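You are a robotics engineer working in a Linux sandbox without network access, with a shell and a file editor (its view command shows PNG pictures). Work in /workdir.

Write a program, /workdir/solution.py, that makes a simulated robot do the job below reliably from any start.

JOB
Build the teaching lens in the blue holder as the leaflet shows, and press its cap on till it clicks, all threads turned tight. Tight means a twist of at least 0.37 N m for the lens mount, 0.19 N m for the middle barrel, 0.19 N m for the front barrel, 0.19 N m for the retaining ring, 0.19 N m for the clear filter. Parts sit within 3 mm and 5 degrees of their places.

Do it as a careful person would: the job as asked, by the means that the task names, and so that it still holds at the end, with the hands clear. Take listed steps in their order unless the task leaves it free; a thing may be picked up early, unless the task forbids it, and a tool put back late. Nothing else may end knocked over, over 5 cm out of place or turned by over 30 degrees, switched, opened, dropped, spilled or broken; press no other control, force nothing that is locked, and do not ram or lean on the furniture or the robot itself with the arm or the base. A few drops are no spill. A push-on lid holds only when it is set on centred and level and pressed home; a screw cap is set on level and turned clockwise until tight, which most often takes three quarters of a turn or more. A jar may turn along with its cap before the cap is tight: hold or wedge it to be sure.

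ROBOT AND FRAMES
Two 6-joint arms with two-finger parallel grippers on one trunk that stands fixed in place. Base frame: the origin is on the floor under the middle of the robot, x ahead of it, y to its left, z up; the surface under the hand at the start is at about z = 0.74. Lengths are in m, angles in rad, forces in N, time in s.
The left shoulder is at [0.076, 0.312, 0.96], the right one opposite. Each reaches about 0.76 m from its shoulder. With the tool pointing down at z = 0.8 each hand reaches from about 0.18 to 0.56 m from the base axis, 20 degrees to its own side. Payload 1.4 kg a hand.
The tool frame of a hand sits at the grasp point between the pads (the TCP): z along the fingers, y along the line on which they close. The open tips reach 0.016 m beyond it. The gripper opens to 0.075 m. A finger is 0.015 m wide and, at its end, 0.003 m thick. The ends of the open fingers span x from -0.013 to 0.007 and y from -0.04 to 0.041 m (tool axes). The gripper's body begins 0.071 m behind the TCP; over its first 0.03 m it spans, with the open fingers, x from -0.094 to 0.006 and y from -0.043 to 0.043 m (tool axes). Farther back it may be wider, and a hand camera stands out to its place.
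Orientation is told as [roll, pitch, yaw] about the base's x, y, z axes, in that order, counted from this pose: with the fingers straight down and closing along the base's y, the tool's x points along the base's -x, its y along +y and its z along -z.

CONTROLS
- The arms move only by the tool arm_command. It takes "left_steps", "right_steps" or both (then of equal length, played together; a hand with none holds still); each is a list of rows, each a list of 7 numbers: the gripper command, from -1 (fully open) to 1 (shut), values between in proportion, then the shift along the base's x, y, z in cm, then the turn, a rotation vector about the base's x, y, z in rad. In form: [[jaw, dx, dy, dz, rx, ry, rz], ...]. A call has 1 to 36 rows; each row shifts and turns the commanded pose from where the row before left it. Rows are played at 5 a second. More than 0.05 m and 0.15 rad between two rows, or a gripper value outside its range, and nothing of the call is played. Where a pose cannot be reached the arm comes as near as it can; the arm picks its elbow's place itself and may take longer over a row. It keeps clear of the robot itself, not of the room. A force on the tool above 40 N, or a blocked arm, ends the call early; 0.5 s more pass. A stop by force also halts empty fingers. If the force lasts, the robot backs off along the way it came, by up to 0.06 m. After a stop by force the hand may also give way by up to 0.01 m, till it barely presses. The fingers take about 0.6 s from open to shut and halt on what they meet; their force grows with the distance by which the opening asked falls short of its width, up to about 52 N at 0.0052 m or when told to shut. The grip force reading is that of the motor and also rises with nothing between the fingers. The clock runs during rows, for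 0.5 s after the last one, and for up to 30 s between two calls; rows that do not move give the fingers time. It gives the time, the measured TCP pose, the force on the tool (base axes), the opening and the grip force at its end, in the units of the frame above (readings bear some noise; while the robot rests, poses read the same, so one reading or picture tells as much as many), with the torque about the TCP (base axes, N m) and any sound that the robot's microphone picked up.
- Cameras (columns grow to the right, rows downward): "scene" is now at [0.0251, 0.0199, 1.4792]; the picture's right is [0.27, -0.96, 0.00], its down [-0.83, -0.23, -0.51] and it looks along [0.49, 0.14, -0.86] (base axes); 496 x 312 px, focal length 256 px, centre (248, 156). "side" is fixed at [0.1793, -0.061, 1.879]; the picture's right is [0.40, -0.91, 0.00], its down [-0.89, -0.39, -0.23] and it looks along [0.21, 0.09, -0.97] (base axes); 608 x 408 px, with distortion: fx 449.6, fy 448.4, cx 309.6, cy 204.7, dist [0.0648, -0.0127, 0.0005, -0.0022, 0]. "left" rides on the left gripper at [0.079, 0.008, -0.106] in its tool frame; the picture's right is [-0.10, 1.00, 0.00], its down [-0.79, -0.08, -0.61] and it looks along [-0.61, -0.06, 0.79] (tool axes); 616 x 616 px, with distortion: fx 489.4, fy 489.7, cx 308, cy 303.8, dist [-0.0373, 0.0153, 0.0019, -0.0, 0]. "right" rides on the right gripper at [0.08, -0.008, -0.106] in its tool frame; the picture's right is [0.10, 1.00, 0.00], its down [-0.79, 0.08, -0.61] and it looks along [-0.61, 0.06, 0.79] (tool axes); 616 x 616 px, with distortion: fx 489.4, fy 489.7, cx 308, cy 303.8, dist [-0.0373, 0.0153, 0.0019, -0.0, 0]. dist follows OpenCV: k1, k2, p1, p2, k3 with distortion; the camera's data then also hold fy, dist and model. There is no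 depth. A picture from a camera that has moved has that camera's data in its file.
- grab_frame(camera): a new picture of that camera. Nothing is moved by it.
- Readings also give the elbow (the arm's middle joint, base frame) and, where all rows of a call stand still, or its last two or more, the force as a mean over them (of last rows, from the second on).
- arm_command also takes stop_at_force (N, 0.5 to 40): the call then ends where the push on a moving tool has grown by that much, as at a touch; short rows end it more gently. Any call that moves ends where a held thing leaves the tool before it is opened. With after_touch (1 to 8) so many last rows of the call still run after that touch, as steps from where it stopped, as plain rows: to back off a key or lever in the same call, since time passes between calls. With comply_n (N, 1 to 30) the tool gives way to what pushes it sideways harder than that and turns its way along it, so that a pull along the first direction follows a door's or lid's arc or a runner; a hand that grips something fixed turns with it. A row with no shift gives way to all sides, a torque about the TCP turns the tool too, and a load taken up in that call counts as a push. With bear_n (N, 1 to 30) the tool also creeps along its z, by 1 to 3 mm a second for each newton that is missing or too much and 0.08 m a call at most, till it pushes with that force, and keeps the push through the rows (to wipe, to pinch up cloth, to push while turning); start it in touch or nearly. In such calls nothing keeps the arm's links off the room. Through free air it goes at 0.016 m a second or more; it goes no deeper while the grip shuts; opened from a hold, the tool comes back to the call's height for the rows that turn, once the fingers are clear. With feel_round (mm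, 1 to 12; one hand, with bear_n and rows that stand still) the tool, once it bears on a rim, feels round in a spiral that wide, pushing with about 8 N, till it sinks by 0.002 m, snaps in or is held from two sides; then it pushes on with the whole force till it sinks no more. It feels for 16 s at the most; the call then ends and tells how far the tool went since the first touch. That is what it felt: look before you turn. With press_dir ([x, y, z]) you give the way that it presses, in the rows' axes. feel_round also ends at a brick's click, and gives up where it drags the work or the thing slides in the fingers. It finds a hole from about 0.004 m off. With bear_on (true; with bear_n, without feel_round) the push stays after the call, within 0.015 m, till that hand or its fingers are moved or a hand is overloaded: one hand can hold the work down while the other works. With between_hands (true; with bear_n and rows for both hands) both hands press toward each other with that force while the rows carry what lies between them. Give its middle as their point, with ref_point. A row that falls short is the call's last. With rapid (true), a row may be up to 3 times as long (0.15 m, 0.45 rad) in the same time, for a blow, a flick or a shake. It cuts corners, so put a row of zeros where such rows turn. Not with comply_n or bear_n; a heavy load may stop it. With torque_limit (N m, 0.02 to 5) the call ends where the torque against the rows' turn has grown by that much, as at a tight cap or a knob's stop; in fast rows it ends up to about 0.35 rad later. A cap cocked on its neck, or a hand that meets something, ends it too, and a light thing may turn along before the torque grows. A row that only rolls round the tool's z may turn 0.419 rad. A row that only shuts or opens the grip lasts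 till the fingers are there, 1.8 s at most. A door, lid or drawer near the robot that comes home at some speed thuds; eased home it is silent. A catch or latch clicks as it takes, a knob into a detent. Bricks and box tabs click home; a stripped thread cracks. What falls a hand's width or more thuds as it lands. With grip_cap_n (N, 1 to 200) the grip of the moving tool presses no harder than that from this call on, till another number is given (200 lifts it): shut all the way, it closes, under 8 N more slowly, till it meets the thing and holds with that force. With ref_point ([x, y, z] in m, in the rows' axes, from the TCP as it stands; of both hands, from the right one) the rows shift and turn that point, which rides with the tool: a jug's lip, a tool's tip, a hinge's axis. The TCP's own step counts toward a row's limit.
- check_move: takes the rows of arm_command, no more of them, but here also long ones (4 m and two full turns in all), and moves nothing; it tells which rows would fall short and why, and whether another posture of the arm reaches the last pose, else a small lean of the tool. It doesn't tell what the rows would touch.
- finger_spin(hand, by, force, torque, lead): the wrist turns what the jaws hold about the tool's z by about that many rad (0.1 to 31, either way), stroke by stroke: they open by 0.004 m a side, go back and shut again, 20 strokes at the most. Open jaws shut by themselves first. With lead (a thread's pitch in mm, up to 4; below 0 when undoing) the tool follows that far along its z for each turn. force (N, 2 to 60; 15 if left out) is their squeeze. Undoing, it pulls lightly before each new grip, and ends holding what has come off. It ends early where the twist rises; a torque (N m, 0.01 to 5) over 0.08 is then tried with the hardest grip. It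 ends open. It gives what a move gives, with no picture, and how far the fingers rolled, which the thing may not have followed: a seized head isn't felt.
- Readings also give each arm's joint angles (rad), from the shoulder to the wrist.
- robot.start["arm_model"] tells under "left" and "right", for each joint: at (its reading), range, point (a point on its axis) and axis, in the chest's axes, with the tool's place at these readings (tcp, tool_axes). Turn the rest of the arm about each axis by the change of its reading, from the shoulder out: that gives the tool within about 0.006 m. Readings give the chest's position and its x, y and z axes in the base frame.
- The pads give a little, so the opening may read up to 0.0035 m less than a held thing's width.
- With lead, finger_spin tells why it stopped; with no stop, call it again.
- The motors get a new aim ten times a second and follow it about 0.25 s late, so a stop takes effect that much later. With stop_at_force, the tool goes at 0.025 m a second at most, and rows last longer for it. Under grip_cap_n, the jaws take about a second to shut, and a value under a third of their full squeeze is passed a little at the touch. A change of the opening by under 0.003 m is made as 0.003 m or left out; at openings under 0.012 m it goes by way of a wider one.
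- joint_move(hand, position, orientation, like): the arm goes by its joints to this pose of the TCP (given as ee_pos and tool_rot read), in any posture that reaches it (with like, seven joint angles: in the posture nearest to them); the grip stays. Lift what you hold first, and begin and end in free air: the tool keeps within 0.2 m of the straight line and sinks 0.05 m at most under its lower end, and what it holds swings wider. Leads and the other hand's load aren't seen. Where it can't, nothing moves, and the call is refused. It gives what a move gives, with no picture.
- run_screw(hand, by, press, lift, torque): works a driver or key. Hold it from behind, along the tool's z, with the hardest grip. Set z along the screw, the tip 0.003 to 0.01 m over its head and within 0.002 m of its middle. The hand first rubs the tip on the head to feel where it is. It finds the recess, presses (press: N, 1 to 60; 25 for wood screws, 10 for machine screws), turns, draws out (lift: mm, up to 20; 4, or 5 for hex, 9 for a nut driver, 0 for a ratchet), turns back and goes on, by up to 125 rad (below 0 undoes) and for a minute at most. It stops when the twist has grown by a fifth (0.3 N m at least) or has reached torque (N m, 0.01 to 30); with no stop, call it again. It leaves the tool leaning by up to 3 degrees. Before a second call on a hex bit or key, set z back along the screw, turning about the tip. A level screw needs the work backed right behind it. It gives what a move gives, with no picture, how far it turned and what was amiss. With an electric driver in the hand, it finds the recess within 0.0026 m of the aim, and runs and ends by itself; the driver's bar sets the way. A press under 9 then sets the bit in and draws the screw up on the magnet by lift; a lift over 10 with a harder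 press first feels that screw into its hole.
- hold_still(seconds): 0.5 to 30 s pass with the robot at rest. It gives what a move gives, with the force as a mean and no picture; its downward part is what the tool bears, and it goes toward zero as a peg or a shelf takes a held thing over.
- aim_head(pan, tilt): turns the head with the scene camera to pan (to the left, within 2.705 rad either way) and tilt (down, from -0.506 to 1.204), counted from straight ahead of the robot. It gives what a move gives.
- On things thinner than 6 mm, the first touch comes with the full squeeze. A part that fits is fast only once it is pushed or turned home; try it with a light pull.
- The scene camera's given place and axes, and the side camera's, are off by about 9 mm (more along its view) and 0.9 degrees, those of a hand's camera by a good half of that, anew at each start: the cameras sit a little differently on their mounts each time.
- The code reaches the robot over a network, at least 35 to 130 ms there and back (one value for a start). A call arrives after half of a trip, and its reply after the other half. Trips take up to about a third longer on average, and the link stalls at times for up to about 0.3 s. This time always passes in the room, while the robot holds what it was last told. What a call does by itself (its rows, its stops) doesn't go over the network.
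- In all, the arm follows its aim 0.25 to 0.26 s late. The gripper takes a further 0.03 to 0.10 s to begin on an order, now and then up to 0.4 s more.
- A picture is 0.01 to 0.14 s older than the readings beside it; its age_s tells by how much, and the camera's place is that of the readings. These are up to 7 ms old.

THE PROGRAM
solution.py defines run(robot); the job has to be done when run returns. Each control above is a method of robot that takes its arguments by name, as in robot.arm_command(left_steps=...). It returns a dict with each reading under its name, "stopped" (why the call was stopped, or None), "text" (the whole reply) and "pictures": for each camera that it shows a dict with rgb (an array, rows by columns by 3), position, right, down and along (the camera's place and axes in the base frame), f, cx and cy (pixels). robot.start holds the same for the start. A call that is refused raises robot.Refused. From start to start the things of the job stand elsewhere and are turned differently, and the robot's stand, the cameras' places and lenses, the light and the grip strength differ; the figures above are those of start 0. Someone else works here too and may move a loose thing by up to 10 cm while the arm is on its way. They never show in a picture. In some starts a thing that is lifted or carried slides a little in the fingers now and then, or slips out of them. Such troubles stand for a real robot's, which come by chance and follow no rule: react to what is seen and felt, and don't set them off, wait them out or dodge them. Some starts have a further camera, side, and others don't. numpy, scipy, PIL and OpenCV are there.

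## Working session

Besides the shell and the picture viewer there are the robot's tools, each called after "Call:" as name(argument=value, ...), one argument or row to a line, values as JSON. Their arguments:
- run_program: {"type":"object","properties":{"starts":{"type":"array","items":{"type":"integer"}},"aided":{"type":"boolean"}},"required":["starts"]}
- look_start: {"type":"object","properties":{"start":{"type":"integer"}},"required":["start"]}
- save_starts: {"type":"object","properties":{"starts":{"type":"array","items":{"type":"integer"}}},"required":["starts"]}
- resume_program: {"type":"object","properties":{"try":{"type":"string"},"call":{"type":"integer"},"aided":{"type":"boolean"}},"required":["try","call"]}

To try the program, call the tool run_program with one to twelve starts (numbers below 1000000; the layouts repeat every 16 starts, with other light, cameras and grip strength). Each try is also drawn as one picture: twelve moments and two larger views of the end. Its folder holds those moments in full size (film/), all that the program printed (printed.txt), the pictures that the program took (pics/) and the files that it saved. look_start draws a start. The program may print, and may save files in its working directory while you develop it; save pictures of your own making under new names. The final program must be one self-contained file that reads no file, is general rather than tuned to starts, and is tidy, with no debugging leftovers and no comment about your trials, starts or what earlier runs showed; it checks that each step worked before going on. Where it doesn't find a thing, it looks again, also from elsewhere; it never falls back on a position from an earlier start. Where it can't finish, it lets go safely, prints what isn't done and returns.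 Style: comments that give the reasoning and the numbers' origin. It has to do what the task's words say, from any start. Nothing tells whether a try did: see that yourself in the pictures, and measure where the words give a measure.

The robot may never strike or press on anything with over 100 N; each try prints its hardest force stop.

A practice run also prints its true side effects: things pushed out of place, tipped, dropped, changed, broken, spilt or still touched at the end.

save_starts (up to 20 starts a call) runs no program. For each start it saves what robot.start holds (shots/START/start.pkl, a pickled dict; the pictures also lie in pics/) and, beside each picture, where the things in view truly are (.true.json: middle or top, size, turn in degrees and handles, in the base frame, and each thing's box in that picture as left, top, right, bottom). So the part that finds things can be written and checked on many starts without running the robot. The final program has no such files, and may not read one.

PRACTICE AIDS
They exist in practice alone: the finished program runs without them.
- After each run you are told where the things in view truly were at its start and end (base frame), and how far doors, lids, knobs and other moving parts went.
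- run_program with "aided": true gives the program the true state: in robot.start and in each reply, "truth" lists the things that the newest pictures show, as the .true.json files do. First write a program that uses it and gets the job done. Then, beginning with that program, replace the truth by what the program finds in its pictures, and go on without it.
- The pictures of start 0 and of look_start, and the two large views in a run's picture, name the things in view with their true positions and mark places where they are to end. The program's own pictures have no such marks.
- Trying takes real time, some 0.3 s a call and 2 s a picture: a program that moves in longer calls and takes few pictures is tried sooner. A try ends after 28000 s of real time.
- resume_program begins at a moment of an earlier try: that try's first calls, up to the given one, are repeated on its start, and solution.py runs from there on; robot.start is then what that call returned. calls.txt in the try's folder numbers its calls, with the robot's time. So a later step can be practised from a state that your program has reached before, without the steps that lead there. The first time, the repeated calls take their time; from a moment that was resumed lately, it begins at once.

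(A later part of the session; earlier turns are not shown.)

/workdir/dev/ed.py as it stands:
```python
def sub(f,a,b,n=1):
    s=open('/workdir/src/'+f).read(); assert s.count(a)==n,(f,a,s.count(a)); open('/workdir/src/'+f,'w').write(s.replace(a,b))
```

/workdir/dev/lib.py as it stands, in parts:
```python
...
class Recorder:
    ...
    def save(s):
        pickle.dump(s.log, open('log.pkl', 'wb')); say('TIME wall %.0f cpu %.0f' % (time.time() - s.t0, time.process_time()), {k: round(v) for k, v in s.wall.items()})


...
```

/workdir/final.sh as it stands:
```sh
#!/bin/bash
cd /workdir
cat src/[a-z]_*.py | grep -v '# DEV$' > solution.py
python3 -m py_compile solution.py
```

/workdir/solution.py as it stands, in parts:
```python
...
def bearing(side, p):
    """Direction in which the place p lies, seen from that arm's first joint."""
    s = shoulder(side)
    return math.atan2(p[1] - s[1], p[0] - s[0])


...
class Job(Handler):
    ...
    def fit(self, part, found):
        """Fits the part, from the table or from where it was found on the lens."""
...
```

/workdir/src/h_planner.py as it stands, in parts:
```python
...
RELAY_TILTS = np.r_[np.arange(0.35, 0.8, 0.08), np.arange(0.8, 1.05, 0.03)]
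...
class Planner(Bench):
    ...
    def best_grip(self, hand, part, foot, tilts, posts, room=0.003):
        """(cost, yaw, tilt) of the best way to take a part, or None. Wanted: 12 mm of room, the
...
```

```bash
cd /workdir; sed -n 130,150p src/g_bench.py; echo ------; sed -n 140,155p src/h_planner.py; echo -----; sed -n 95,110p src/i_righter.py; echo -----; sed -n 10,26p src/j_handler.py
```

```text
            X, _, _, _, share = edge_points(shape, view, foot, axis)
            if thing not in seen and len(X) > 30 and share > (0.2 if thing is HOLDER and self.built else 0.55):
                middle = X.mean(0)
                F = frame_of(middle / norm(middle))
                A = F.T @ np.hstack([np.eye(3), -skew(middle - foot) @ frame_of(axis)[:, :2]]) @ G
                doubt = 3 * np.sqrt(np.diag(A @ rig.C @ A.T)) / norm(middle)
                reach = int(np.clip(max(doubt[:2]) * view.f[0], 7, 100))
                fit = find(shape, view, foot, axis, reach, min(doubt[2], 0.1))
                if (fit is not None and fit.score > 0.4
                        and (reach < 20 or thing is HOLDER or has_colour(thing, view, fit.foot, fit.axis))
                        and self.take_in(hand, view, thing, fit)):
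                    seen[thing] = fit
                elif share > 0.8 and thing in self.loose and (not fit or fit.score < 0.3 or self.loose[thing].score < 0.6):
                    self.loose[thing] = Record()
                if thing is HOLDER or thing not in seen: say('  seen' if thing in seen else '  MISS', thing.name, fit and ('score %.2f share %.2f' % (fit.score, share), ((fit.foot + fit.axis * ((middle - foot) @ axis) - foot - axis * ((middle - foot) @ axis)) * 1e3).round(1).tolist()))  # DEV
            if thing in seen:
                foot, axis = seen[thing].foot, seen[thing].axis
                if thing in self.loose:
                    self.loose[thing].note(seen[thing].score, eye)
            view.block(hull_points(shape, foot, axis), 3)
        return seen
------
            if all(hand.reaches(*grip_pose(part, place + UP * (lens_height(part) + 0.015), bearing("left", place) + s,
                                           tilt), 0.011) for s in (-swing, swing)):
                break
        return [tilt, tilt + 0.05, tilt + 0.1]

    def relay_grips(self, part, posts, room=0.003):
        """(cost, yaw, tilt, side) for each hand that can take the part at all, the best first."""
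        foot = self.rig.place(part)
        grips = [(self.best_grip(hand, part, foot, RELAY_TILTS, posts, room), side) for side, hand in self.hands.items()]
        return sorted((*grip, side) for grip, side in grips if grip)

    def free_spot(self, hand, part, tilt, away_from=None):
        """A place and yaw where this hand can set the part down, such that the left one can take it
        up when its turn comes. It keeps to x < 0.56, well in front of the leaflet."""
        left, now, then = self.hands["left"], self.posts([part]), self.posts([part], lens_height(part))
        spots = []
-----
        return min(self.grip_gap(hand, *pose, opening, posts) for opening in (jaw_gap(hold.radius), 2 * hold.radius))

    def fallen_grips(self, part, foot, axis):
        """(hand, yaw, tilt, quarters) of each hand's roomiest grip on a fallen part, the best first."""
        grips, posts = [], self.posts([part])
        for hand in self.hands.values():
            if abs(axis[2]) > 0.7:
                ways = [(bearing(hand.side, foot) + swing, 2 * int(axis[2] < 0)) for swing in np.arange(-1.5, 1.51, 0.3)]
            else:
                ways = [(math.atan2(-q * axis[1], -q * axis[0]), q) for q in (1, -1)]
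            options = []
            for yaw, quarters in ways:
                for tilt in np.arange(LEAN_BACK + 0.1, LEAN_FORWARD + 0.01, 0.1):
                    hold = Hold(part, quarters, tilt)
                    gap = self.hold_gap(hand, hold, hold.pose(foot, axis, yaw, tilt), posts)
                    if gap > 0.002:
-----


class Handler(Righter):
    def blue_places(self):
        """Places of the blue patches in the work area as the head camera sees it, largest first."""
        for pan in (0.2, -0.4, 0.7):
            self.call("aim_head", pan=pan, tilt=1.0)
            view = View(self.call("grab_frame", camera="scene")["pictures"]["scene"])
            red, green, blue = np.moveaxis(view.rgb.astype(int), 2, 0)
            _, _, stats, centres = cv2.connectedComponentsWithStats(((blue - red > 35) & (blue - green > 15)).astype(np.uint8))
            eye, axes = view.given
            for i in np.argsort(-stats[1:, cv2.CC_STAT_AREA])[:3] + 1:
                ray = axes @ view.rays(centres[i])[0]
                place = eye + ray * (TABLE + 0.015 - eye[2]) / ray[2]
                if in_work_area(place):
                    yield np.r_[place[:2], TABLE]
```

```bash
cd /workdir/dev; cat > /tmp/e1.py <<'EOF'
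from ed import sub
sub('g_bench.py', """                elif share > 0.8 and thing in self.loose and (not fit or fit.score < 0.3 or self.loose[thing].score < 0.6):
""", """                elif (share > 0.8 and thing in self.loose
                      and (not fit or fit.score < 0.3 or self.loose[thing].score < 0.6)):
""")
sub('h_planner.py', """        grips = [(self.best_grip(hand, part, foot, RELAY_TILTS, posts, room), side) for side, hand in self.hands.items()]
""", """        grips = [(self.best_grip(hand, part, foot, RELAY_TILTS, posts, room), side)
                 for side, hand in self.hands.items()]
""")
sub('i_righter.py', """                ways = [(bearing(hand.side, foot) + swing, 2 * int(axis[2] < 0)) for swing in np.arange(-1.5, 1.51, 0.3)]
""", """                ways = [(bearing(hand.side, foot) + swing, 2 * int(axis[2] < 0))
                        for swing in np.arange(-1.5, 1.51, 0.3)]
""")
sub('j_handler.py', """            _, _, stats, centres = cv2.connectedComponentsWithStats(((blue - red > 35) & (blue - green > 15)).astype(np.uint8))
""", """            bluish = (blue - red > 35) & (blue - green > 15)
            _, _, stats, centres = cv2.connectedComponentsWithStats(bluish.astype(np.uint8))
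""")
EOF
PYTHONPATH=/workdir/dev python3 /tmp/e1.py; cd /workdir; export OMP_NUM_THREADS=1 OPENBLAS_NUM_THREADS=1; ./build.sh dev/z6.py; cd dev; time python3 plan.py "range(0,16,3)" "[0]" 2>&1 | tail -20; cd ..; ./final.sh; awk 'length>120{print FILENAME": "FNR": "$0}' solution.py; wc -l solution.py; cp solution.py old/solution_0325.py
```

```text
0/0 ok 28s leaf 57  parts 17  swing 2.4 | 3
3/0 ok 26s leaf 73  parts 19  swing 1.6 | 4
6/0 ok 27s leaf 42  parts 17  swing 2.4 | 4
9/0 ok 25s leaf 40  parts 17  swing 2.3 | 5
12/0 ok 26s leaf 54  parts 15  swing 2.4 | 4
15/0 ok 26s leaf 35  parts 6  swing 1.6 | 6
2222 solution.py
real	1m19.968s
user	2m36.962s
sys	0m0.149s
```

Call:
run_program(
  starts=[208,209,210,211,212,213,214,215,216,217,218,219],
)

```text
start 208: the program ran to its end; ended at 1584 s after 1026 calls; force stops 0; side effects: none; picture: runs/049_start208/film.png
truly, at the start (base frame, m): small lens cell middle [0.593, 0.159, 0.752], turned -177.0 degrees; aperture ring middle [0.406, 0.411, 0.749], turned 56.0 degrees; iris unit middle [0.396, 0.232, 0.749], turned 161.0 degrees; flat lens cell middle [0.372, -0.147, 0.747], turned 145.0 degrees; focus ring middle [0.472, 0.61, 0.752], turned 13.0 degrees; large lens cell middle [0.34, 0.553, 0.75], turned -80.0 degrees; lens mount middle [0.545, 0.27, 0.757], turned -127.0 degrees; middle barrel middle [0.403, 0.022, 0.76], turned -147.0 degrees; front barrel middle [0.548, -0.007, 0.762], turned -44.0 degrees; retaining ring middle [0.651, -0.258, 0.751], turned 144.0 degrees; clear filter middle [0.439, 0.149, 0.745], turned -97.0 degrees; front cap middle [0.604, 0.097, 0.746], turned -175.0 degrees
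truly, at the end (base frame, m): small lens cell middle [0.52, 0.14, 0.79], turned 179.0 degrees; aperture ring middle [0.52, 0.14, 0.777], turned 19.0 degrees; iris unit middle [0.52, 0.14, 0.825], turned 155.0 degrees; flat lens cell middle [0.52, 0.14, 0.839], turned -179.0 degrees; focus ring middle [0.52, 0.14, 0.807], turned -42.0 degrees; large lens cell middle [0.52, 0.14, 0.862], turned -141.0 degrees; lens mount middle [0.52, 0.14, 0.775], turned -169.0 degrees; middle barrel middle [0.52, 0.14, 0.806], turned -92.0 degrees; front barrel middle [0.52, 0.14, 0.842], turned 4.0 degrees; retaining ring middle [0.52, 0.14, 0.869], turned -125.0 degrees; clear filter middle [0.52, 0.14, 0.883], turned -60.0 degrees; front cap middle [0.52, 0.14, 0.892], turned -156.0 degrees
Trouble: stopped in row 2 (left hand): the held thing left the tool; the commanded pose is now the measured one
The lens is built and its cap has clicked.

start 209: the program ran to its end; ended at 2474 s after 1166 calls; force stops 0; side effects: none; picture: runs/049_start209/film.png
truly, at the start (base frame, m): small lens cell middle [0.472, 0.135, 0.752], turned 0.0 degrees; aperture ring middle [0.577, 0.374, 0.749], turned -129.0 degrees; iris unit middle [0.523, 0.64, 0.749], turned -114.0 degrees; flat lens cell middle [0.53, 0.001, 0.747], turned -21.0 degrees; focus ring middle [0.435, 0.229, 0.752], turned -163.0 degrees; large lens cell middle [0.348, 0.413, 0.75], turned 167.0 degrees; lens mount middle [0.374, 0.332, 0.757], turned -164.0 degrees; middle barrel middle [0.511, -0.191, 0.76], turned -57.0 degrees; front barrel middle [0.595, 0.112, 0.762], turned -64.0 degrees; retaining ring middle [0.605, 0.022, 0.751], turned 77.0 degrees; clear filter middle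 [0.603, 0.22, 0.745], turned 174.0 degrees; front cap middle [0.439, -0.032, 0.746], turned 69.0 degrees
truly, at the end (base frame, m): small lens cell middle [0.52, 0.24, 0.79], turned 17.0 degrees; aperture ring middle [0.52, 0.24, 0.777], turned -145.0 degrees; iris unit middle [0.52, 0.24, 0.825], turned -156.0 degrees; flat lens cell middle [0.52, 0.24, 0.839], turned 4.0 degrees; focus ring middle [0.52, 0.24, 0.807], turned -159.0 degrees; large lens cell middle [0.52, 0.24, 0.862], turned 109.0 degrees; lens mount middle [0.52, 0.24, 0.775], turned 156.0 degrees; middle barrel middle [0.52, 0.24, 0.806], turned 44.0 degrees; front barrel middle [0.52, 0.24, 0.842], turned -13.0 degrees; retaining ring middle [0.52, 0.24, 0.869], turned 130.0 degrees; clear filter middle [0.52, 0.24, 0.883], turned -145.0 degrees; front cap middle [0.52, 0.24, 0.892], turned 103.0 degrees
Trouble: stopped in row 4 (left hand): the held thing left the tool; the commanded pose is now the measured one
The lens is built and its cap has clicked.

start 210: the program ran to its end; ended at 1528 s after 969 calls; force stops 0; side effects: none; picture: runs/049_start210/film.png
truly, at the start (base frame, m): small lens cell middle [0.68, -0.006, 0.752], turned 23.0 degrees; aperture ring middle [0.634, 0.604, 0.749], turned -168.0 degrees; iris unit middle [0.454, 0.519, 0.749], turned -20.0 degrees; flat lens cell middle [0.54, 0.01, 0.747], turned -168.0 degrees; focus ring middle [0.591, 0.123, 0.752], turned 14.0 degrees; large lens cell middle [0.483, 0.685, 0.75], turned 161.0 degrees; lens mount middle [0.441, 0.116, 0.757], turned 90.0 degrees; middle barrel middle [0.37, -0.093, 0.76], turned 75.0 degrees; front barrel middle [0.498, 0.391, 0.762], turned 56.0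 degrees; retaining ring middle [0.389, -0.232, 0.751], turned 149.0 degrees; clear filter middle [0.304, 0.229, 0.745], turned -165.0 degrees; front cap middle [0.419, 0.279, 0.746], turned 90.0 degrees
truly, at the end (base frame, m): small lens cell middle [0.52, 0.24, 0.79], turned 42.0 degrees; aperture ring middle [0.52, 0.24, 0.777], turned 158.0 degrees; iris unit middle [0.52, 0.24, 0.825], turned -58.0 degrees; flat lens cell middle [0.52, 0.241, 0.839], turned -146.0 degrees; focus ring middle [0.52, 0.24, 0.807], turned 25.0 degrees; large lens cell middle [0.52, 0.24, 0.862], turned 111.0 degrees; lens mount middle [0.52, 0.24, 0.775], turned 82.0 degrees; middle barrel middle [0.52, 0.24, 0.806], turned 153.0 degrees; front barrel middle [0.52, 0.24, 0.842], turned 72.0 degrees; retaining ring middle [0.52, 0.24, 0.869], turned -94.0 degrees; clear filter middle [0.52, 0.24, 0.883], turned -88.0 degrees; front cap middle [0.52, 0.24, 0.892], turned 94.0 degrees
The lens is built and its cap has clicked.

start 211: the program ran to its end; ended at 1629 s after 1070 calls; force stops 0; side effects: none; picture: runs/049_start211/film.png
truly, at the start (base frame, m): small lens cell middle [0.427, 0.06, 0.752], turned 142.0 degrees; aperture ring middle [0.407, 0.268, 0.749], turned 152.0 degrees; iris unit middle [0.52, 0.162, 0.749], turned -81.0 degrees; flat lens cell middle [0.535, -0.335, 0.747], turned 130.0 degrees; focus ring middle [0.37, 0.184, 0.752], turned -86.0 degrees; large lens cell middle [0.611, 0.214, 0.75], turned -18.0 degrees; lens mount middle [0.55, 0.343, 0.757], turned 5.0 degrees; middle barrel middle [0.393, -0.074, 0.76], turned 13.0 degrees; front barrel middle [0.472, -0.474, 0.762], turned -93.0 degrees; retaining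 ring middle [0.354, -0.175, 0.751], turned -93.0 degrees; clear filter middle [0.606, -0.014, 0.745], turned 178.0 degrees; front cap middle [0.599, -0.223, 0.746], turned 54.0 degrees
truly, at the end (base frame, m): small lens cell middle [0.52, 0.04, 0.79], turned 144.0 degrees; aperture ring middle [0.52, 0.04, 0.777], turned 128.0 degrees; iris unit middle [0.52, 0.039, 0.825], turned -93.0 degrees; flat lens cell middle [0.52, 0.039, 0.839], turned -166.0 degrees; focus ring middle [0.52, 0.04, 0.807], turned -96.0 degrees; large lens cell middle [0.52, 0.04, 0.862], turned -39.0 degrees; lens mount middle [0.52, 0.04, 0.775], turned -56.0 degrees; middle barrel middle [0.52, 0.04, 0.806], turned 65.0 degrees; front barrel middle [0.52, 0.04, 0.842], turned 27.0 degrees; retaining ring middle [0.52, 0.04, 0.869], turned -30.0 degrees; clear filter middle [0.52, 0.04, 0.883], turned -148.0 degrees; front cap middle [0.52, 0.04, 0.892], turned 98.0 degrees
Trouble: stopped in row 1 (right hand): the held thing left the tool; the commanded pose is now the measured one
The lens is built and its cap has clicked.

start 212: the program ran to its end; ended at 1822 s after 1173 calls; force stops 0; side effects: none; picture: runs/049_start212/film.png
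truly, at the start (base frame, m): small lens cell middle [0.6, -0.216, 0.752], turned -152.0 degrees; aperture ring middle [0.545, 0.364, 0.749], turned 34.0 degrees; iris unit middle [0.667, 0.447, 0.749], turned -27.0 degrees; flat lens cell middle [0.514, -0.222, 0.747], turned 45.0 degrees; focus ring middle [0.486, 0.263, 0.752], turned 133.0 degrees; large lens cell middle [0.364, 0.361, 0.75], turned 24.0 degrees; lens mount middle [0.429, 0.45, 0.757], turned -155.0 degrees; middle barrel middle [0.487, -0.126, 0.76], turned -79.0 degrees; front barrel middle [0.293, 0.033, 0.762], turned -95.0 degrees; retaining ring middle [0.412, 0.141, 0.751], turned 71.0 degrees; clear filter middle [0.552, 0.056, 0.745], turned -154.0 degrees; front cap middle [0.59, 0.244, 0.746], turned 1.0 degrees
truly, at the end (base frame, m): small lens cell middle [0.52, 0.14, 0.79], turned -90.0 degrees; aperture ring middle [0.52, 0.14, 0.777], turned 14.0 degrees; iris unit middle [0.52, 0.14, 0.825], turned -60.0 degrees; flat lens cell middle [0.521, 0.14, 0.839], turned 101.0 degrees; focus ring middle [0.52, 0.139, 0.807], turned 118.0 degrees; large lens cell middle [0.52, 0.14, 0.862], turned -7.0 degrees; lens mount middle [0.52, 0.14, 0.775], turned 137.0 degrees; middle barrel middle [0.52, 0.14, 0.806], turned -19.0 degrees; front barrel middle [0.52, 0.14, 0.842], turned -22.0 degrees; retaining ring middle [0.52, 0.14, 0.869], turned 102.0 degrees; clear filter middle [0.52, 0.14, 0.883], turned -104.0 degrees; front cap middle [0.52, 0.14, 0.892], turned -11.0 degrees
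Trouble: stopped in row 4 (left hand): the held thing left the tool; the commanded pose is now the measured one
Trouble: stopped in row 4 (left hand): the held thing left the tool; the commanded pose is now the measured one
Trouble: stopped in row 1 (left hand): the held thing left the tool; the commanded pose is now the measured one
Trouble: stopped in row 1 (left hand): the held thing left the tool; the commanded pose is now the measured one
The lens is built and its cap has clicked.

start 213: the program ran to its end; ended at 1590 s after 1049 calls; force stops 0; side effects: none; picture: runs/049_start213/film.png
truly, at the start (base frame, m): small lens cell middle [0.411, -0.242, 0.752], turned 82.0 degrees; aperture ring middle [0.318, 0.563, 0.749], turned 153.0 degrees; iris unit middle [0.48, 0.224, 0.749], turned -145.0 degrees; flat lens cell middle [0.51, -0.128, 0.747], turned 110.0 degrees; focus ring middle [0.374, 0.122, 0.752], turned -144.0 degrees; large lens cell middle [0.466, 0.042, 0.75], turned 154.0 degrees; lens mount middle [0.583, 0.242, 0.757], turned -8.0 degrees; middle barrel middle [0.437, -0.044, 0.76], turned 110.0 degrees; front barrel middle [0.607, 0.149, 0.762], turned 25.0 degrees; retaining ring middle [0.593, -0.083, 0.751], turned 118.0 degrees; clear filter middle [0.662, 0.252, 0.745], turned -86.0 degrees; front cap middle [0.618, 0.04, 0.746], turned 162.0 degrees
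truly, at the end (base frame, m): small lens cell middle [0.52, 0.14, 0.79], turned 169.0 degrees; aperture ring middle [0.52, 0.14, 0.777], turned 88.0 degrees; iris unit middle [0.52, 0.14, 0.825], turned -155.0 degrees; flat lens cell middle [0.52, 0.14, 0.839], turned 153.0 degrees; focus ring middle [0.52, 0.14, 0.807], turned -133.0 degrees; large lens cell middle [0.52, 0.14, 0.862], turned 168.0 degrees; lens mount middle [0.52, 0.14, 0.775], turned -64.0 degrees; middle barrel middle [0.52, 0.14, 0.806], turned 168.0 degrees; front barrel middle [0.52, 0.14, 0.842], turned 56.0 degrees; retaining ring middle [0.52, 0.14, 0.869], turned -169.0 degrees; clear filter middle [0.52, 0.14, 0.883], turned -66.0 degrees; front cap middle [0.52, 0.14, 0.892], turned 151.0 degrees
The lens is built and its cap has clicked.

start 214: the program ran to its end; ended at 1441 s after 970 calls; force stops 0; side effects: none; picture: runs/049_start214/film.png
truly, at the start (base frame, m): small lens cell middle [0.633, 0.154, 0.752], turned -40.0 degrees; aperture ring middle [0.405, 0.52, 0.749], turned -57.0 degrees; iris unit middle [0.612, 0.601, 0.749], turned -148.0 degrees; flat lens cell middle [0.519, 0.027, 0.747], turned -65.0 degrees; focus ring middle [0.54, 0.375, 0.752], turned 57.0 degrees; large lens cell middle [0.363, 0.317, 0.75], turned 178.0 degrees; lens mount middle [0.399, 0.424, 0.757], turned 106.0 degrees; middle barrel middle [0.496, -0.22, 0.76], turned 62.0 degrees; front barrel middle [0.59, 0.067, 0.762], turned 88.0 degrees; retaining ring middle [0.651, -0.148, 0.751], turned -102.0 degrees; clear filter middle [0.446, 0.212, 0.745], turned -5.0 degrees; front cap middle [0.629, 0.24, 0.746], turned 69.0 degrees
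truly, at the end (base frame, m): small lens cell middle [0.52, 0.241, 0.79], turned -33.0 degrees; aperture ring middle [0.52, 0.24, 0.777], turned -97.0 degrees; iris unit middle [0.52, 0.24, 0.825], turned 176.0 degrees; flat lens cell middle [0.521, 0.24, 0.839], turned -42.0 degrees; focus ring middle [0.52, 0.24, 0.807], turned 40.0 degrees; large lens cell middle [0.52, 0.24, 0.862], turned 167.0 degrees; lens mount middle [0.52, 0.24, 0.775], turned 51.0 degrees; middle barrel middle [0.52, 0.24, 0.806], turned 167.0 degrees; front barrel middle [0.52, 0.24, 0.842], turned 139.0 degrees; retaining ring middle [0.52, 0.24, 0.869], turned -10.0 degrees; clear filter middle [0.52, 0.24, 0.883], turned 17.0 degrees; front cap middle [0.52, 0.24, 0.892], turned 103.0 degrees
The lens is built and its cap has clicked.

start 215: the program ran to its end; ended at 1589 s after 1030 calls; force stops 0; side effects: none; picture: runs/049_start215/film.png
truly, at the start (base frame, m): small lens cell middle [0.422, 0.11, 0.752], turned 53.0 degrees; aperture ring middle [0.645, 0.462, 0.749], turned 21.0 degrees; iris unit middle [0.414, 0.37, 0.749], turned 63.0 degrees; flat lens cell middle [0.318, 0.117, 0.747], turned 136.0 degrees; focus ring middle [0.513, 0.48, 0.752], turned 47.0 degrees; large lens cell middle [0.464, 0.292, 0.75], turned -178.0 degrees; lens mount middle [0.431, 0.219, 0.757], turned -29.0 degrees; middle barrel middle [0.457, -0.112, 0.76], turned -85.0 degrees; front barrel middle [0.559, -0.073, 0.762], turned -73.0 degrees; retaining ring middle [0.616, -0.184, 0.751], turned 63.0 degrees; clear filter middle [0.595, 0.106, 0.745], turned -143.0 degrees; front cap middle [0.59, 0.368, 0.746], turned 33.0 degrees
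truly, at the end (base frame, m): small lens cell middle [0.52, 0.14, 0.79], turned 62.0 degrees; aperture ring middle [0.52, 0.14, 0.777], turned -9.0 degrees; flat lens cell middle [0.52, 0.14, 0.839], turned 161.0 degrees; focus ring middle [0.52, 0.14, 0.807], turned 6.0 degrees; large lens cell middle [0.52, 0.14, 0.862], turned 164.0 degrees; lens mount middle [0.52, 0.14, 0.775], turned -62.0 degrees; middle barrel middle [0.52, 0.14, 0.806], turned -19.0 degrees; front barrel middle [0.52, 0.14, 0.842], turned 5.0 degrees; retaining ring middle [0.52, 0.14, 0.869], turned 154.0 degrees; clear filter middle [0.52, 0.14, 0.883], turned -107.0 degrees; front cap middle [0.52, 0.14, 0.892], turned 8.0 degrees
Trouble: stopped in row 4 (left hand): the held thing left the tool; the commanded pose is now the measured one
The lens is built and its cap has clicked.

start 216: the program ran to its end; ended at 1555 s after 1049 calls; force stops 0; side effects: none; picture: runs/049_start216/film.png
truly, at the start (base frame, m): small lens cell middle [0.429, 0.316, 0.752], turned 82.0 degrees; aperture ring middle [0.426, 0.231, 0.749], turned -42.0 degrees; iris unit middle [0.701, 0.401, 0.749], turned -140.0 degrees; flat lens cell middle [0.415, -0.133, 0.747], turned -121.0 degrees; focus ring middle [0.514, 0.354, 0.752], turned -141.0 degrees; large lens cell middle [0.571, 0.496, 0.75], turned -96.0 degrees; lens mount middle [0.569, 0.001, 0.757], turned -164.0 degrees; middle barrel middle [0.651, -0.132, 0.76], turned -71.0 degrees; front barrel middle [0.356, -0.059, 0.762], turned -4.0 degrees; retaining ring middle [0.656, -0.256, 0.751], turned 72.0 degrees; clear filter middle [0.617, 0.273, 0.745], turned -73.0 degrees; front cap middle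 [0.355, 0.117, 0.746], turned -165.0 degrees
truly, at the end (base frame, m): small lens cell middle [0.52, 0.14, 0.79], turned 61.0 degrees; aperture ring middle [0.52, 0.14, 0.777], turned -51.0 degrees; iris unit middle [0.52, 0.14, 0.825], turned -167.0 degrees; flat lens cell middle [0.521, 0.14, 0.839], turned -89.0 degrees; focus ring middle [0.52, 0.14, 0.807], turned -166.0 degrees; large lens cell middle [0.52, 0.14, 0.862], turned -143.0 degrees; lens mount middle [0.52, 0.14, 0.775], turned -179.0 degrees; middle barrel middle [0.52, 0.14, 0.806], turned 2.0 degrees; front barrel middle [0.52, 0.14, 0.842], turned 62.0 degrees; retaining ring middle [0.52, 0.14, 0.869], turned 163.0 degrees; clear filter middle [0.52, 0.14, 0.883], turned -55.0 degrees; front cap middle [0.52, 0.14, 0.892], turned -154.0 degrees
Trouble: stopped in row 4 (left hand): the held thing left the tool; the commanded pose is now the measured one
Trouble: stopped in row 4 (left hand): the held thing left the tool; the commanded pose is now the measured one
The lens is built and its cap has clicked.

start 217: the program ran to its end; ended at 1598 s after 1068 calls; force stops 0; side effects: none; picture: runs/049_start217/film.png
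truly, at the start (base frame, m): small lens cell middle [0.523, 0.266, 0.752], turned -169.0 degrees; aperture ring middle [0.371, 0.28, 0.749], turned -152.0 degrees; iris unit middle [0.41, 0.57, 0.749], turned 45.0 degrees; flat lens cell middle [0.49, -0.336, 0.747], turned 4.0 degrees; focus ring middle [0.401, 0.098, 0.752], turned -161.0 degrees; large lens cell middle [0.36, 0.391, 0.75], turned 98.0 degrees; lens mount middle [0.474, 0.413, 0.757], turned 68.0 degrees; middle barrel middle [0.398, -0.251, 0.76], turned -126.0 degrees; front barrel middle [0.571, -0.148, 0.762], turned 89.0 degrees; retaining ring middle [0.754, -0.134, 0.751], turned -25.0 degrees; clear filter middle [0.632, 0.478, 0.745], turned 125.0 degrees; front cap middle [0.565, 0.038, 0.746], turned 22.0 degrees
truly, at the end (base frame, m): small lens cell middle [0.52, 0.14, 0.79], turned 175.0 degrees; aperture ring middle [0.52, 0.14, 0.777], turned -167.0 degrees; iris unit middle [0.52, 0.14, 0.825], turned -11.0 degrees; flat lens cell middle [0.52, 0.14, 0.839], turned 105.0 degrees; focus ring middle [0.52, 0.14, 0.807], turned -150.0 degrees; large lens cell middle [0.52, 0.14, 0.862], turned 61.0 degrees; lens mount middle [0.52, 0.14, 0.775], turned 7.0 degrees; middle barrel middle [0.52, 0.14, 0.806], turned -4.0 degrees; front barrel middle [0.52, 0.14, 0.842], turned 168.0 degrees; retaining ring middle [0.52, 0.14, 0.869], turned 55.0 degrees; clear filter middle [0.52, 0.14, 0.883], turned 123.0 degrees; front cap middle [0.52, 0.14, 0.892], turned -4.0 degrees
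The lens is built and its cap has clicked.

start 218: the program ran to its end; ended at 1596 s after 1037 calls; force stops 0; side effects: none; picture: runs/049_start218/film.png
truly, at the start (base frame, m): small lens cell middle [0.685, -0.221, 0.752], turned 111.0 degrees; aperture ring middle [0.404, 0.575, 0.749], turned -70.0 degrees; iris unit middle [0.498, 0.401, 0.749], turned 107.0 degrees; flat lens cell middle [0.286, -0.182, 0.747], turned 126.0 degrees; focus ring middle [0.57, 0.273, 0.752], turned -25.0 degrees; large lens cell middle [0.402, 0.129, 0.75], turned 142.0 degrees; lens mount middle [0.603, 0.576, 0.757], turned -146.0 degrees; middle barrel middle [0.598, -0.083, 0.76], turned 86.0 degrees; front barrel middle [0.426, 0.004, 0.762], turned -179.0 degrees; retaining ring middle [0.56, -0.215, 0.751], turned 128.0 degrees; clear filter middle [0.638, 0.441, 0.745], turned 163.0 degrees; front cap middle [0.538, 0.031, 0.746], turned -166.0 degrees
truly, at the end (base frame, m): small lens cell middle [0.52, 0.14, 0.79], turned 176.0 degrees; aperture ring middle [0.52, 0.139, 0.777], turned -128.0 degrees; iris unit middle [0.52, 0.14, 0.825], turned 75.0 degrees; flat lens cell middle [0.52, 0.14, 0.839], turned 172.0 degrees; focus ring middle [0.52, 0.14, 0.807], turned -42.0 degrees; large lens cell middle [0.52, 0.14, 0.862], turned 150.0 degrees; lens mount middle [0.52, 0.14, 0.775], turned 142.0 degrees; middle barrel middle [0.52, 0.14, 0.806], turned 172.0 degrees; front barrel middle [0.52, 0.14, 0.842], turned -125.0 degrees; retaining ring middle [0.52, 0.14, 0.869], turned -140.0 degrees; clear filter middle [0.52, 0.14, 0.883], turned 164.0 degrees; front cap middle [0.52, 0.14, 0.892], turned -148.0 degrees
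The lens is built and its cap has clicked.

start 219: the program ran to its end; ended at 1514 s after 975 calls; force stops 0; side effects: none; picture: runs/049_start219/film.png
truly, at the start (base frame, m): small lens cell middle [0.553, 0.078, 0.752], turned -104.0 degrees; aperture ring middle [0.443, 0.099, 0.749], turned 62.0 degrees; iris unit middle [0.559, 0.334, 0.749], turned -134.0 degrees; flat lens cell middle [0.538, -0.206, 0.747], turned -64.0 degrees; focus ring middle [0.333, 0.621, 0.752], turned -81.0 degrees; large lens cell middle [0.593, 0.236, 0.75], turned -162.0 degrees; lens mount middle [0.342, 0.088, 0.757], turned 134.0 degrees; middle barrel middle [0.389, -0.069, 0.76], turned 34.0 degrees; front barrel middle [0.631, 0.046, 0.762], turned 90.0 degrees; retaining ring middle [0.567, -0.079, 0.751], turned -114.0 degrees; clear filter middle [0.421, 0.188, 0.745], turned -85.0 degrees; front cap middle [0.671, -0.156, 0.746], turned 35.0 degrees
truly, at the end (base frame, m): small lens cell middle [0.52, 0.14, 0.79], turned -82.0 degrees; aperture ring middle [0.52, 0.141, 0.777], turned 58.0 degrees; iris unit middle [0.52, 0.14, 0.825], turned -158.0 degrees; flat lens cell middle [0.52, 0.14, 0.839], turned -9.0 degrees; focus ring middle [0.52, 0.14, 0.807], turned -149.0 degrees; large lens cell middle [0.52, 0.14, 0.862], turned -175.0 degrees; lens mount middle [0.52, 0.14, 0.775], turned 125.0 degrees; middle barrel middle [0.52, 0.14, 0.806], turned 97.0 degrees; front barrel middle [0.52, 0.14, 0.842], turned 113.0 degrees; retaining ring middle [0.52, 0.14, 0.869], turned -44.0 degrees; clear filter middle [0.52, 0.14, 0.883], turned -52.0 degrees; front cap middle [0.52, 0.14, 0.892], turned 82.0 degrees
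The lens is built and its cap has clicked.
```

View /workdir/runs/049_start215/film.png

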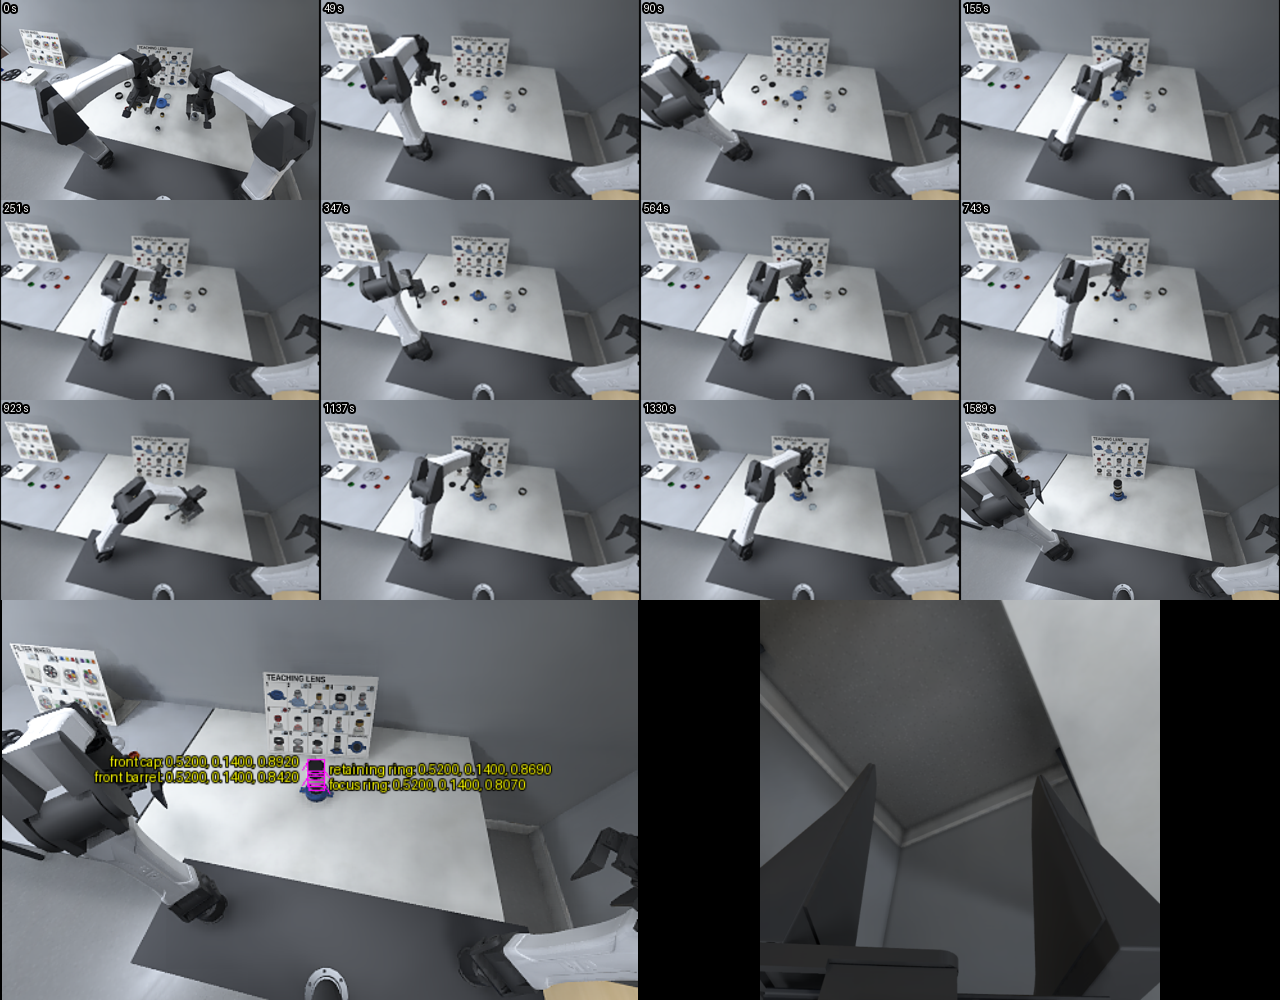

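```bash
cd /workdir; ls runs/049_start215 runs/049_start215/film; ls runs/049_start215/pics | wc -l; head -5 runs/049_start215/calls.txt | cut -c1-300; grep -n -i -E "click|thud|crack|sound" runs/049_start215/calls.txt | cut -c1-250 | head -20; cmp solution.py old/solution_0325.py && echo same
```

```text
runs/049_start215:
calls.txt
film
film.png
pics
printed.txt
solution.py

runs/049_start215/film:
00_0s.png
01_49s.png
02_90s.png
03_155s.png
04_251s.png
05_347s.png
06_564s.png
07_743s.png
08_923s.png
09_1137s.png
10_1330s.png
11_1589s.png
276
1 3.2 s arm_command
2 6.2 s arm_command
3 7.3 s aim_head
4 7.4 s grab_frame
5 11.9 s arm_command
same
```

```bash
cd /workdir/runs/049_start215; ls pics | head -300 | tr '\n' ' ' | cut -c1-3000; echo; awk '$2>640 && $2<900 && $4=="grab_frame"' calls.txt | tr '\n' ';'
```

```text
000_left.json 000_left.png 000_right.json 000_right.png 000_scene.json 000_scene.png 000_side.json 000_side.png 005_scene.json 005_scene.png 009_left.json 009_left.png 013_left.json 013_left.png 017_left.json 017_left.png 020_left.json 020_left.png 024_left.json 024_left.png 027_left.json 027_left.png 031_left.json 031_left.png 035_left.json 035_left.png 038_left.json 038_left.png 042_left.json 042_left.png 046_left.json 046_left.png 050_left.json 050_left.png 053_left.json 053_left.png 057_left.json 057_left.png 061_left.json 061_left.png 064_left.json 064_left.png 068_left.json 068_left.png 074_right.json 074_right.png 077_right.json 077_right.png 081_right.json 081_right.png 084_right.json 084_right.png 088_right.json 088_right.png 092_right.json 092_right.png 095_right.json 095_right.png 099_right.json 099_right.png 102_right.json 102_right.png 1052_left.json 1052_left.png 1055_left.json 1055_left.png 1059_left.json 1059_left.png 1066_left.json 1066_left.png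 106_right.json 106_right.png 1071_left.json 1071_left.png 1077_left.json 1077_left.png 1091_left.json 1091_left.png 109_right.json 109_right.png 114_left.json 114_left.png 118_left.json 118_left.png 124_left.json 124_left.png 132_left.json 132_left.png 135_left.json 135_left.png 151_left.json 151_left.png 154_left.json 154_left.png 159_left.json 159_left.png 166_left.json 166_left.png 171_left.json 171_left.png 177_left.json 177_left.png 203_left.json 203_left.png 207_left.json 207_left.png 210_left.json 210_left.png 215_left.json 215_left.png 223_left.json 223_left.png 228_left.json 228_left.png 234_left.json 234_left.png 249_left.json 249_left.png 252_left.json 252_left.png 257_left.json 257_left.png 264_left.json 264_left.png 267_left.json 267_left.png 282_left.json 282_left.png 286_left.json 286_left.png 290_left.json 290_left.png 294_left.json 294_left.png 300_left.json 300_left.png 305_left.json 305_left.png 311_left.json 311_left.png 332_left.json 332_left.png 335_left.json 335_left.png 339_left.json 339_left.png 350_left.json 350_left.png 358_right.json 358_right.png 362_right.json 362_right.png 365_right.json 365_right.png 368_right.json 368_right.png 371_right.json 371_right.png 376_left.json 376_left.png 380_left.json 380_left.png 386_left.json 386_left.png 390_left.json 390_left.png 396_left.json 396_left.png 401_left.json 401_left.png 495_left.json 495_left.png 499_left.json 499_left.png 503_left.json 503_left.png 508_left.json 508_left.png 513_left.json 513_left.png 518_left.json 518_left.png 533_left.json 533_left.png 536_left.json 536_left.png 540_left.json 540_left.png 546_left.json 546_left.png 551_left.json 551_left.png 556_left.json 556_left.png 569_left.json 569_left.png 572_left.json 572_left.png 576_left.json 576_left.png 585_left.json 585_left.png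 590_left.json 590_left.png 595_left.json 595_left.png 599_left.json 599_left.png 632_left.json 632_left.png 637_right.json 637_right.png 641_right.json 641_right.png 648_right.json 648_right.png 651_right.json 651_right.p

449 699.9 s grab_frame;452 706.1 s grab_frame;456 712.1 s grab_frame;461 717.6 s grab_frame;466 728.3 s grab_frame;471 733.4 s grab_frame;485 747.2 s grab_frame;488 753.1 s grab_frame;492 758.8 s grab_frame;498 764.7 s grab_frame;503 774.8 s grab_frame;508 779.1 s grab_frame;520 791.0 s grab_frame;523 797.5 s grab_frame;527 804.1 s grab_frame;536 812.9 s grab_frame;540 827.6 s grab_frame;545 832.0 s grab_frame;549 835.5 s grab_frame;582 869.3 s grab_frame;586 880.8 s grab_frame;590 886.6 s grab_frame;597 893.5 s grab_frame;600 899.2 s grab_frame;
```

```bash
cd /workdir/runs/049_start215; python3 - <<'EOF'
from PIL import Image, ImageDraw
ids=[495,499,503,508,513,518,533,536,540,546,551,556]
W=400
im=Image.new('RGB',(4*W,3*W))
for k,i in enumerate(ids):
    p=Image.open(f'pics/{i}_left.png').convert('RGB').crop((108,108,508,508))
    ImageDraw.Draw(p).text((5,5),str(i),fill=(255,255,0))
    im.paste(p,((k%4)*W,(k//4)*W))
im.save('/workdir/v/chk215.png')
EOF
```

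```text
(no output)
```

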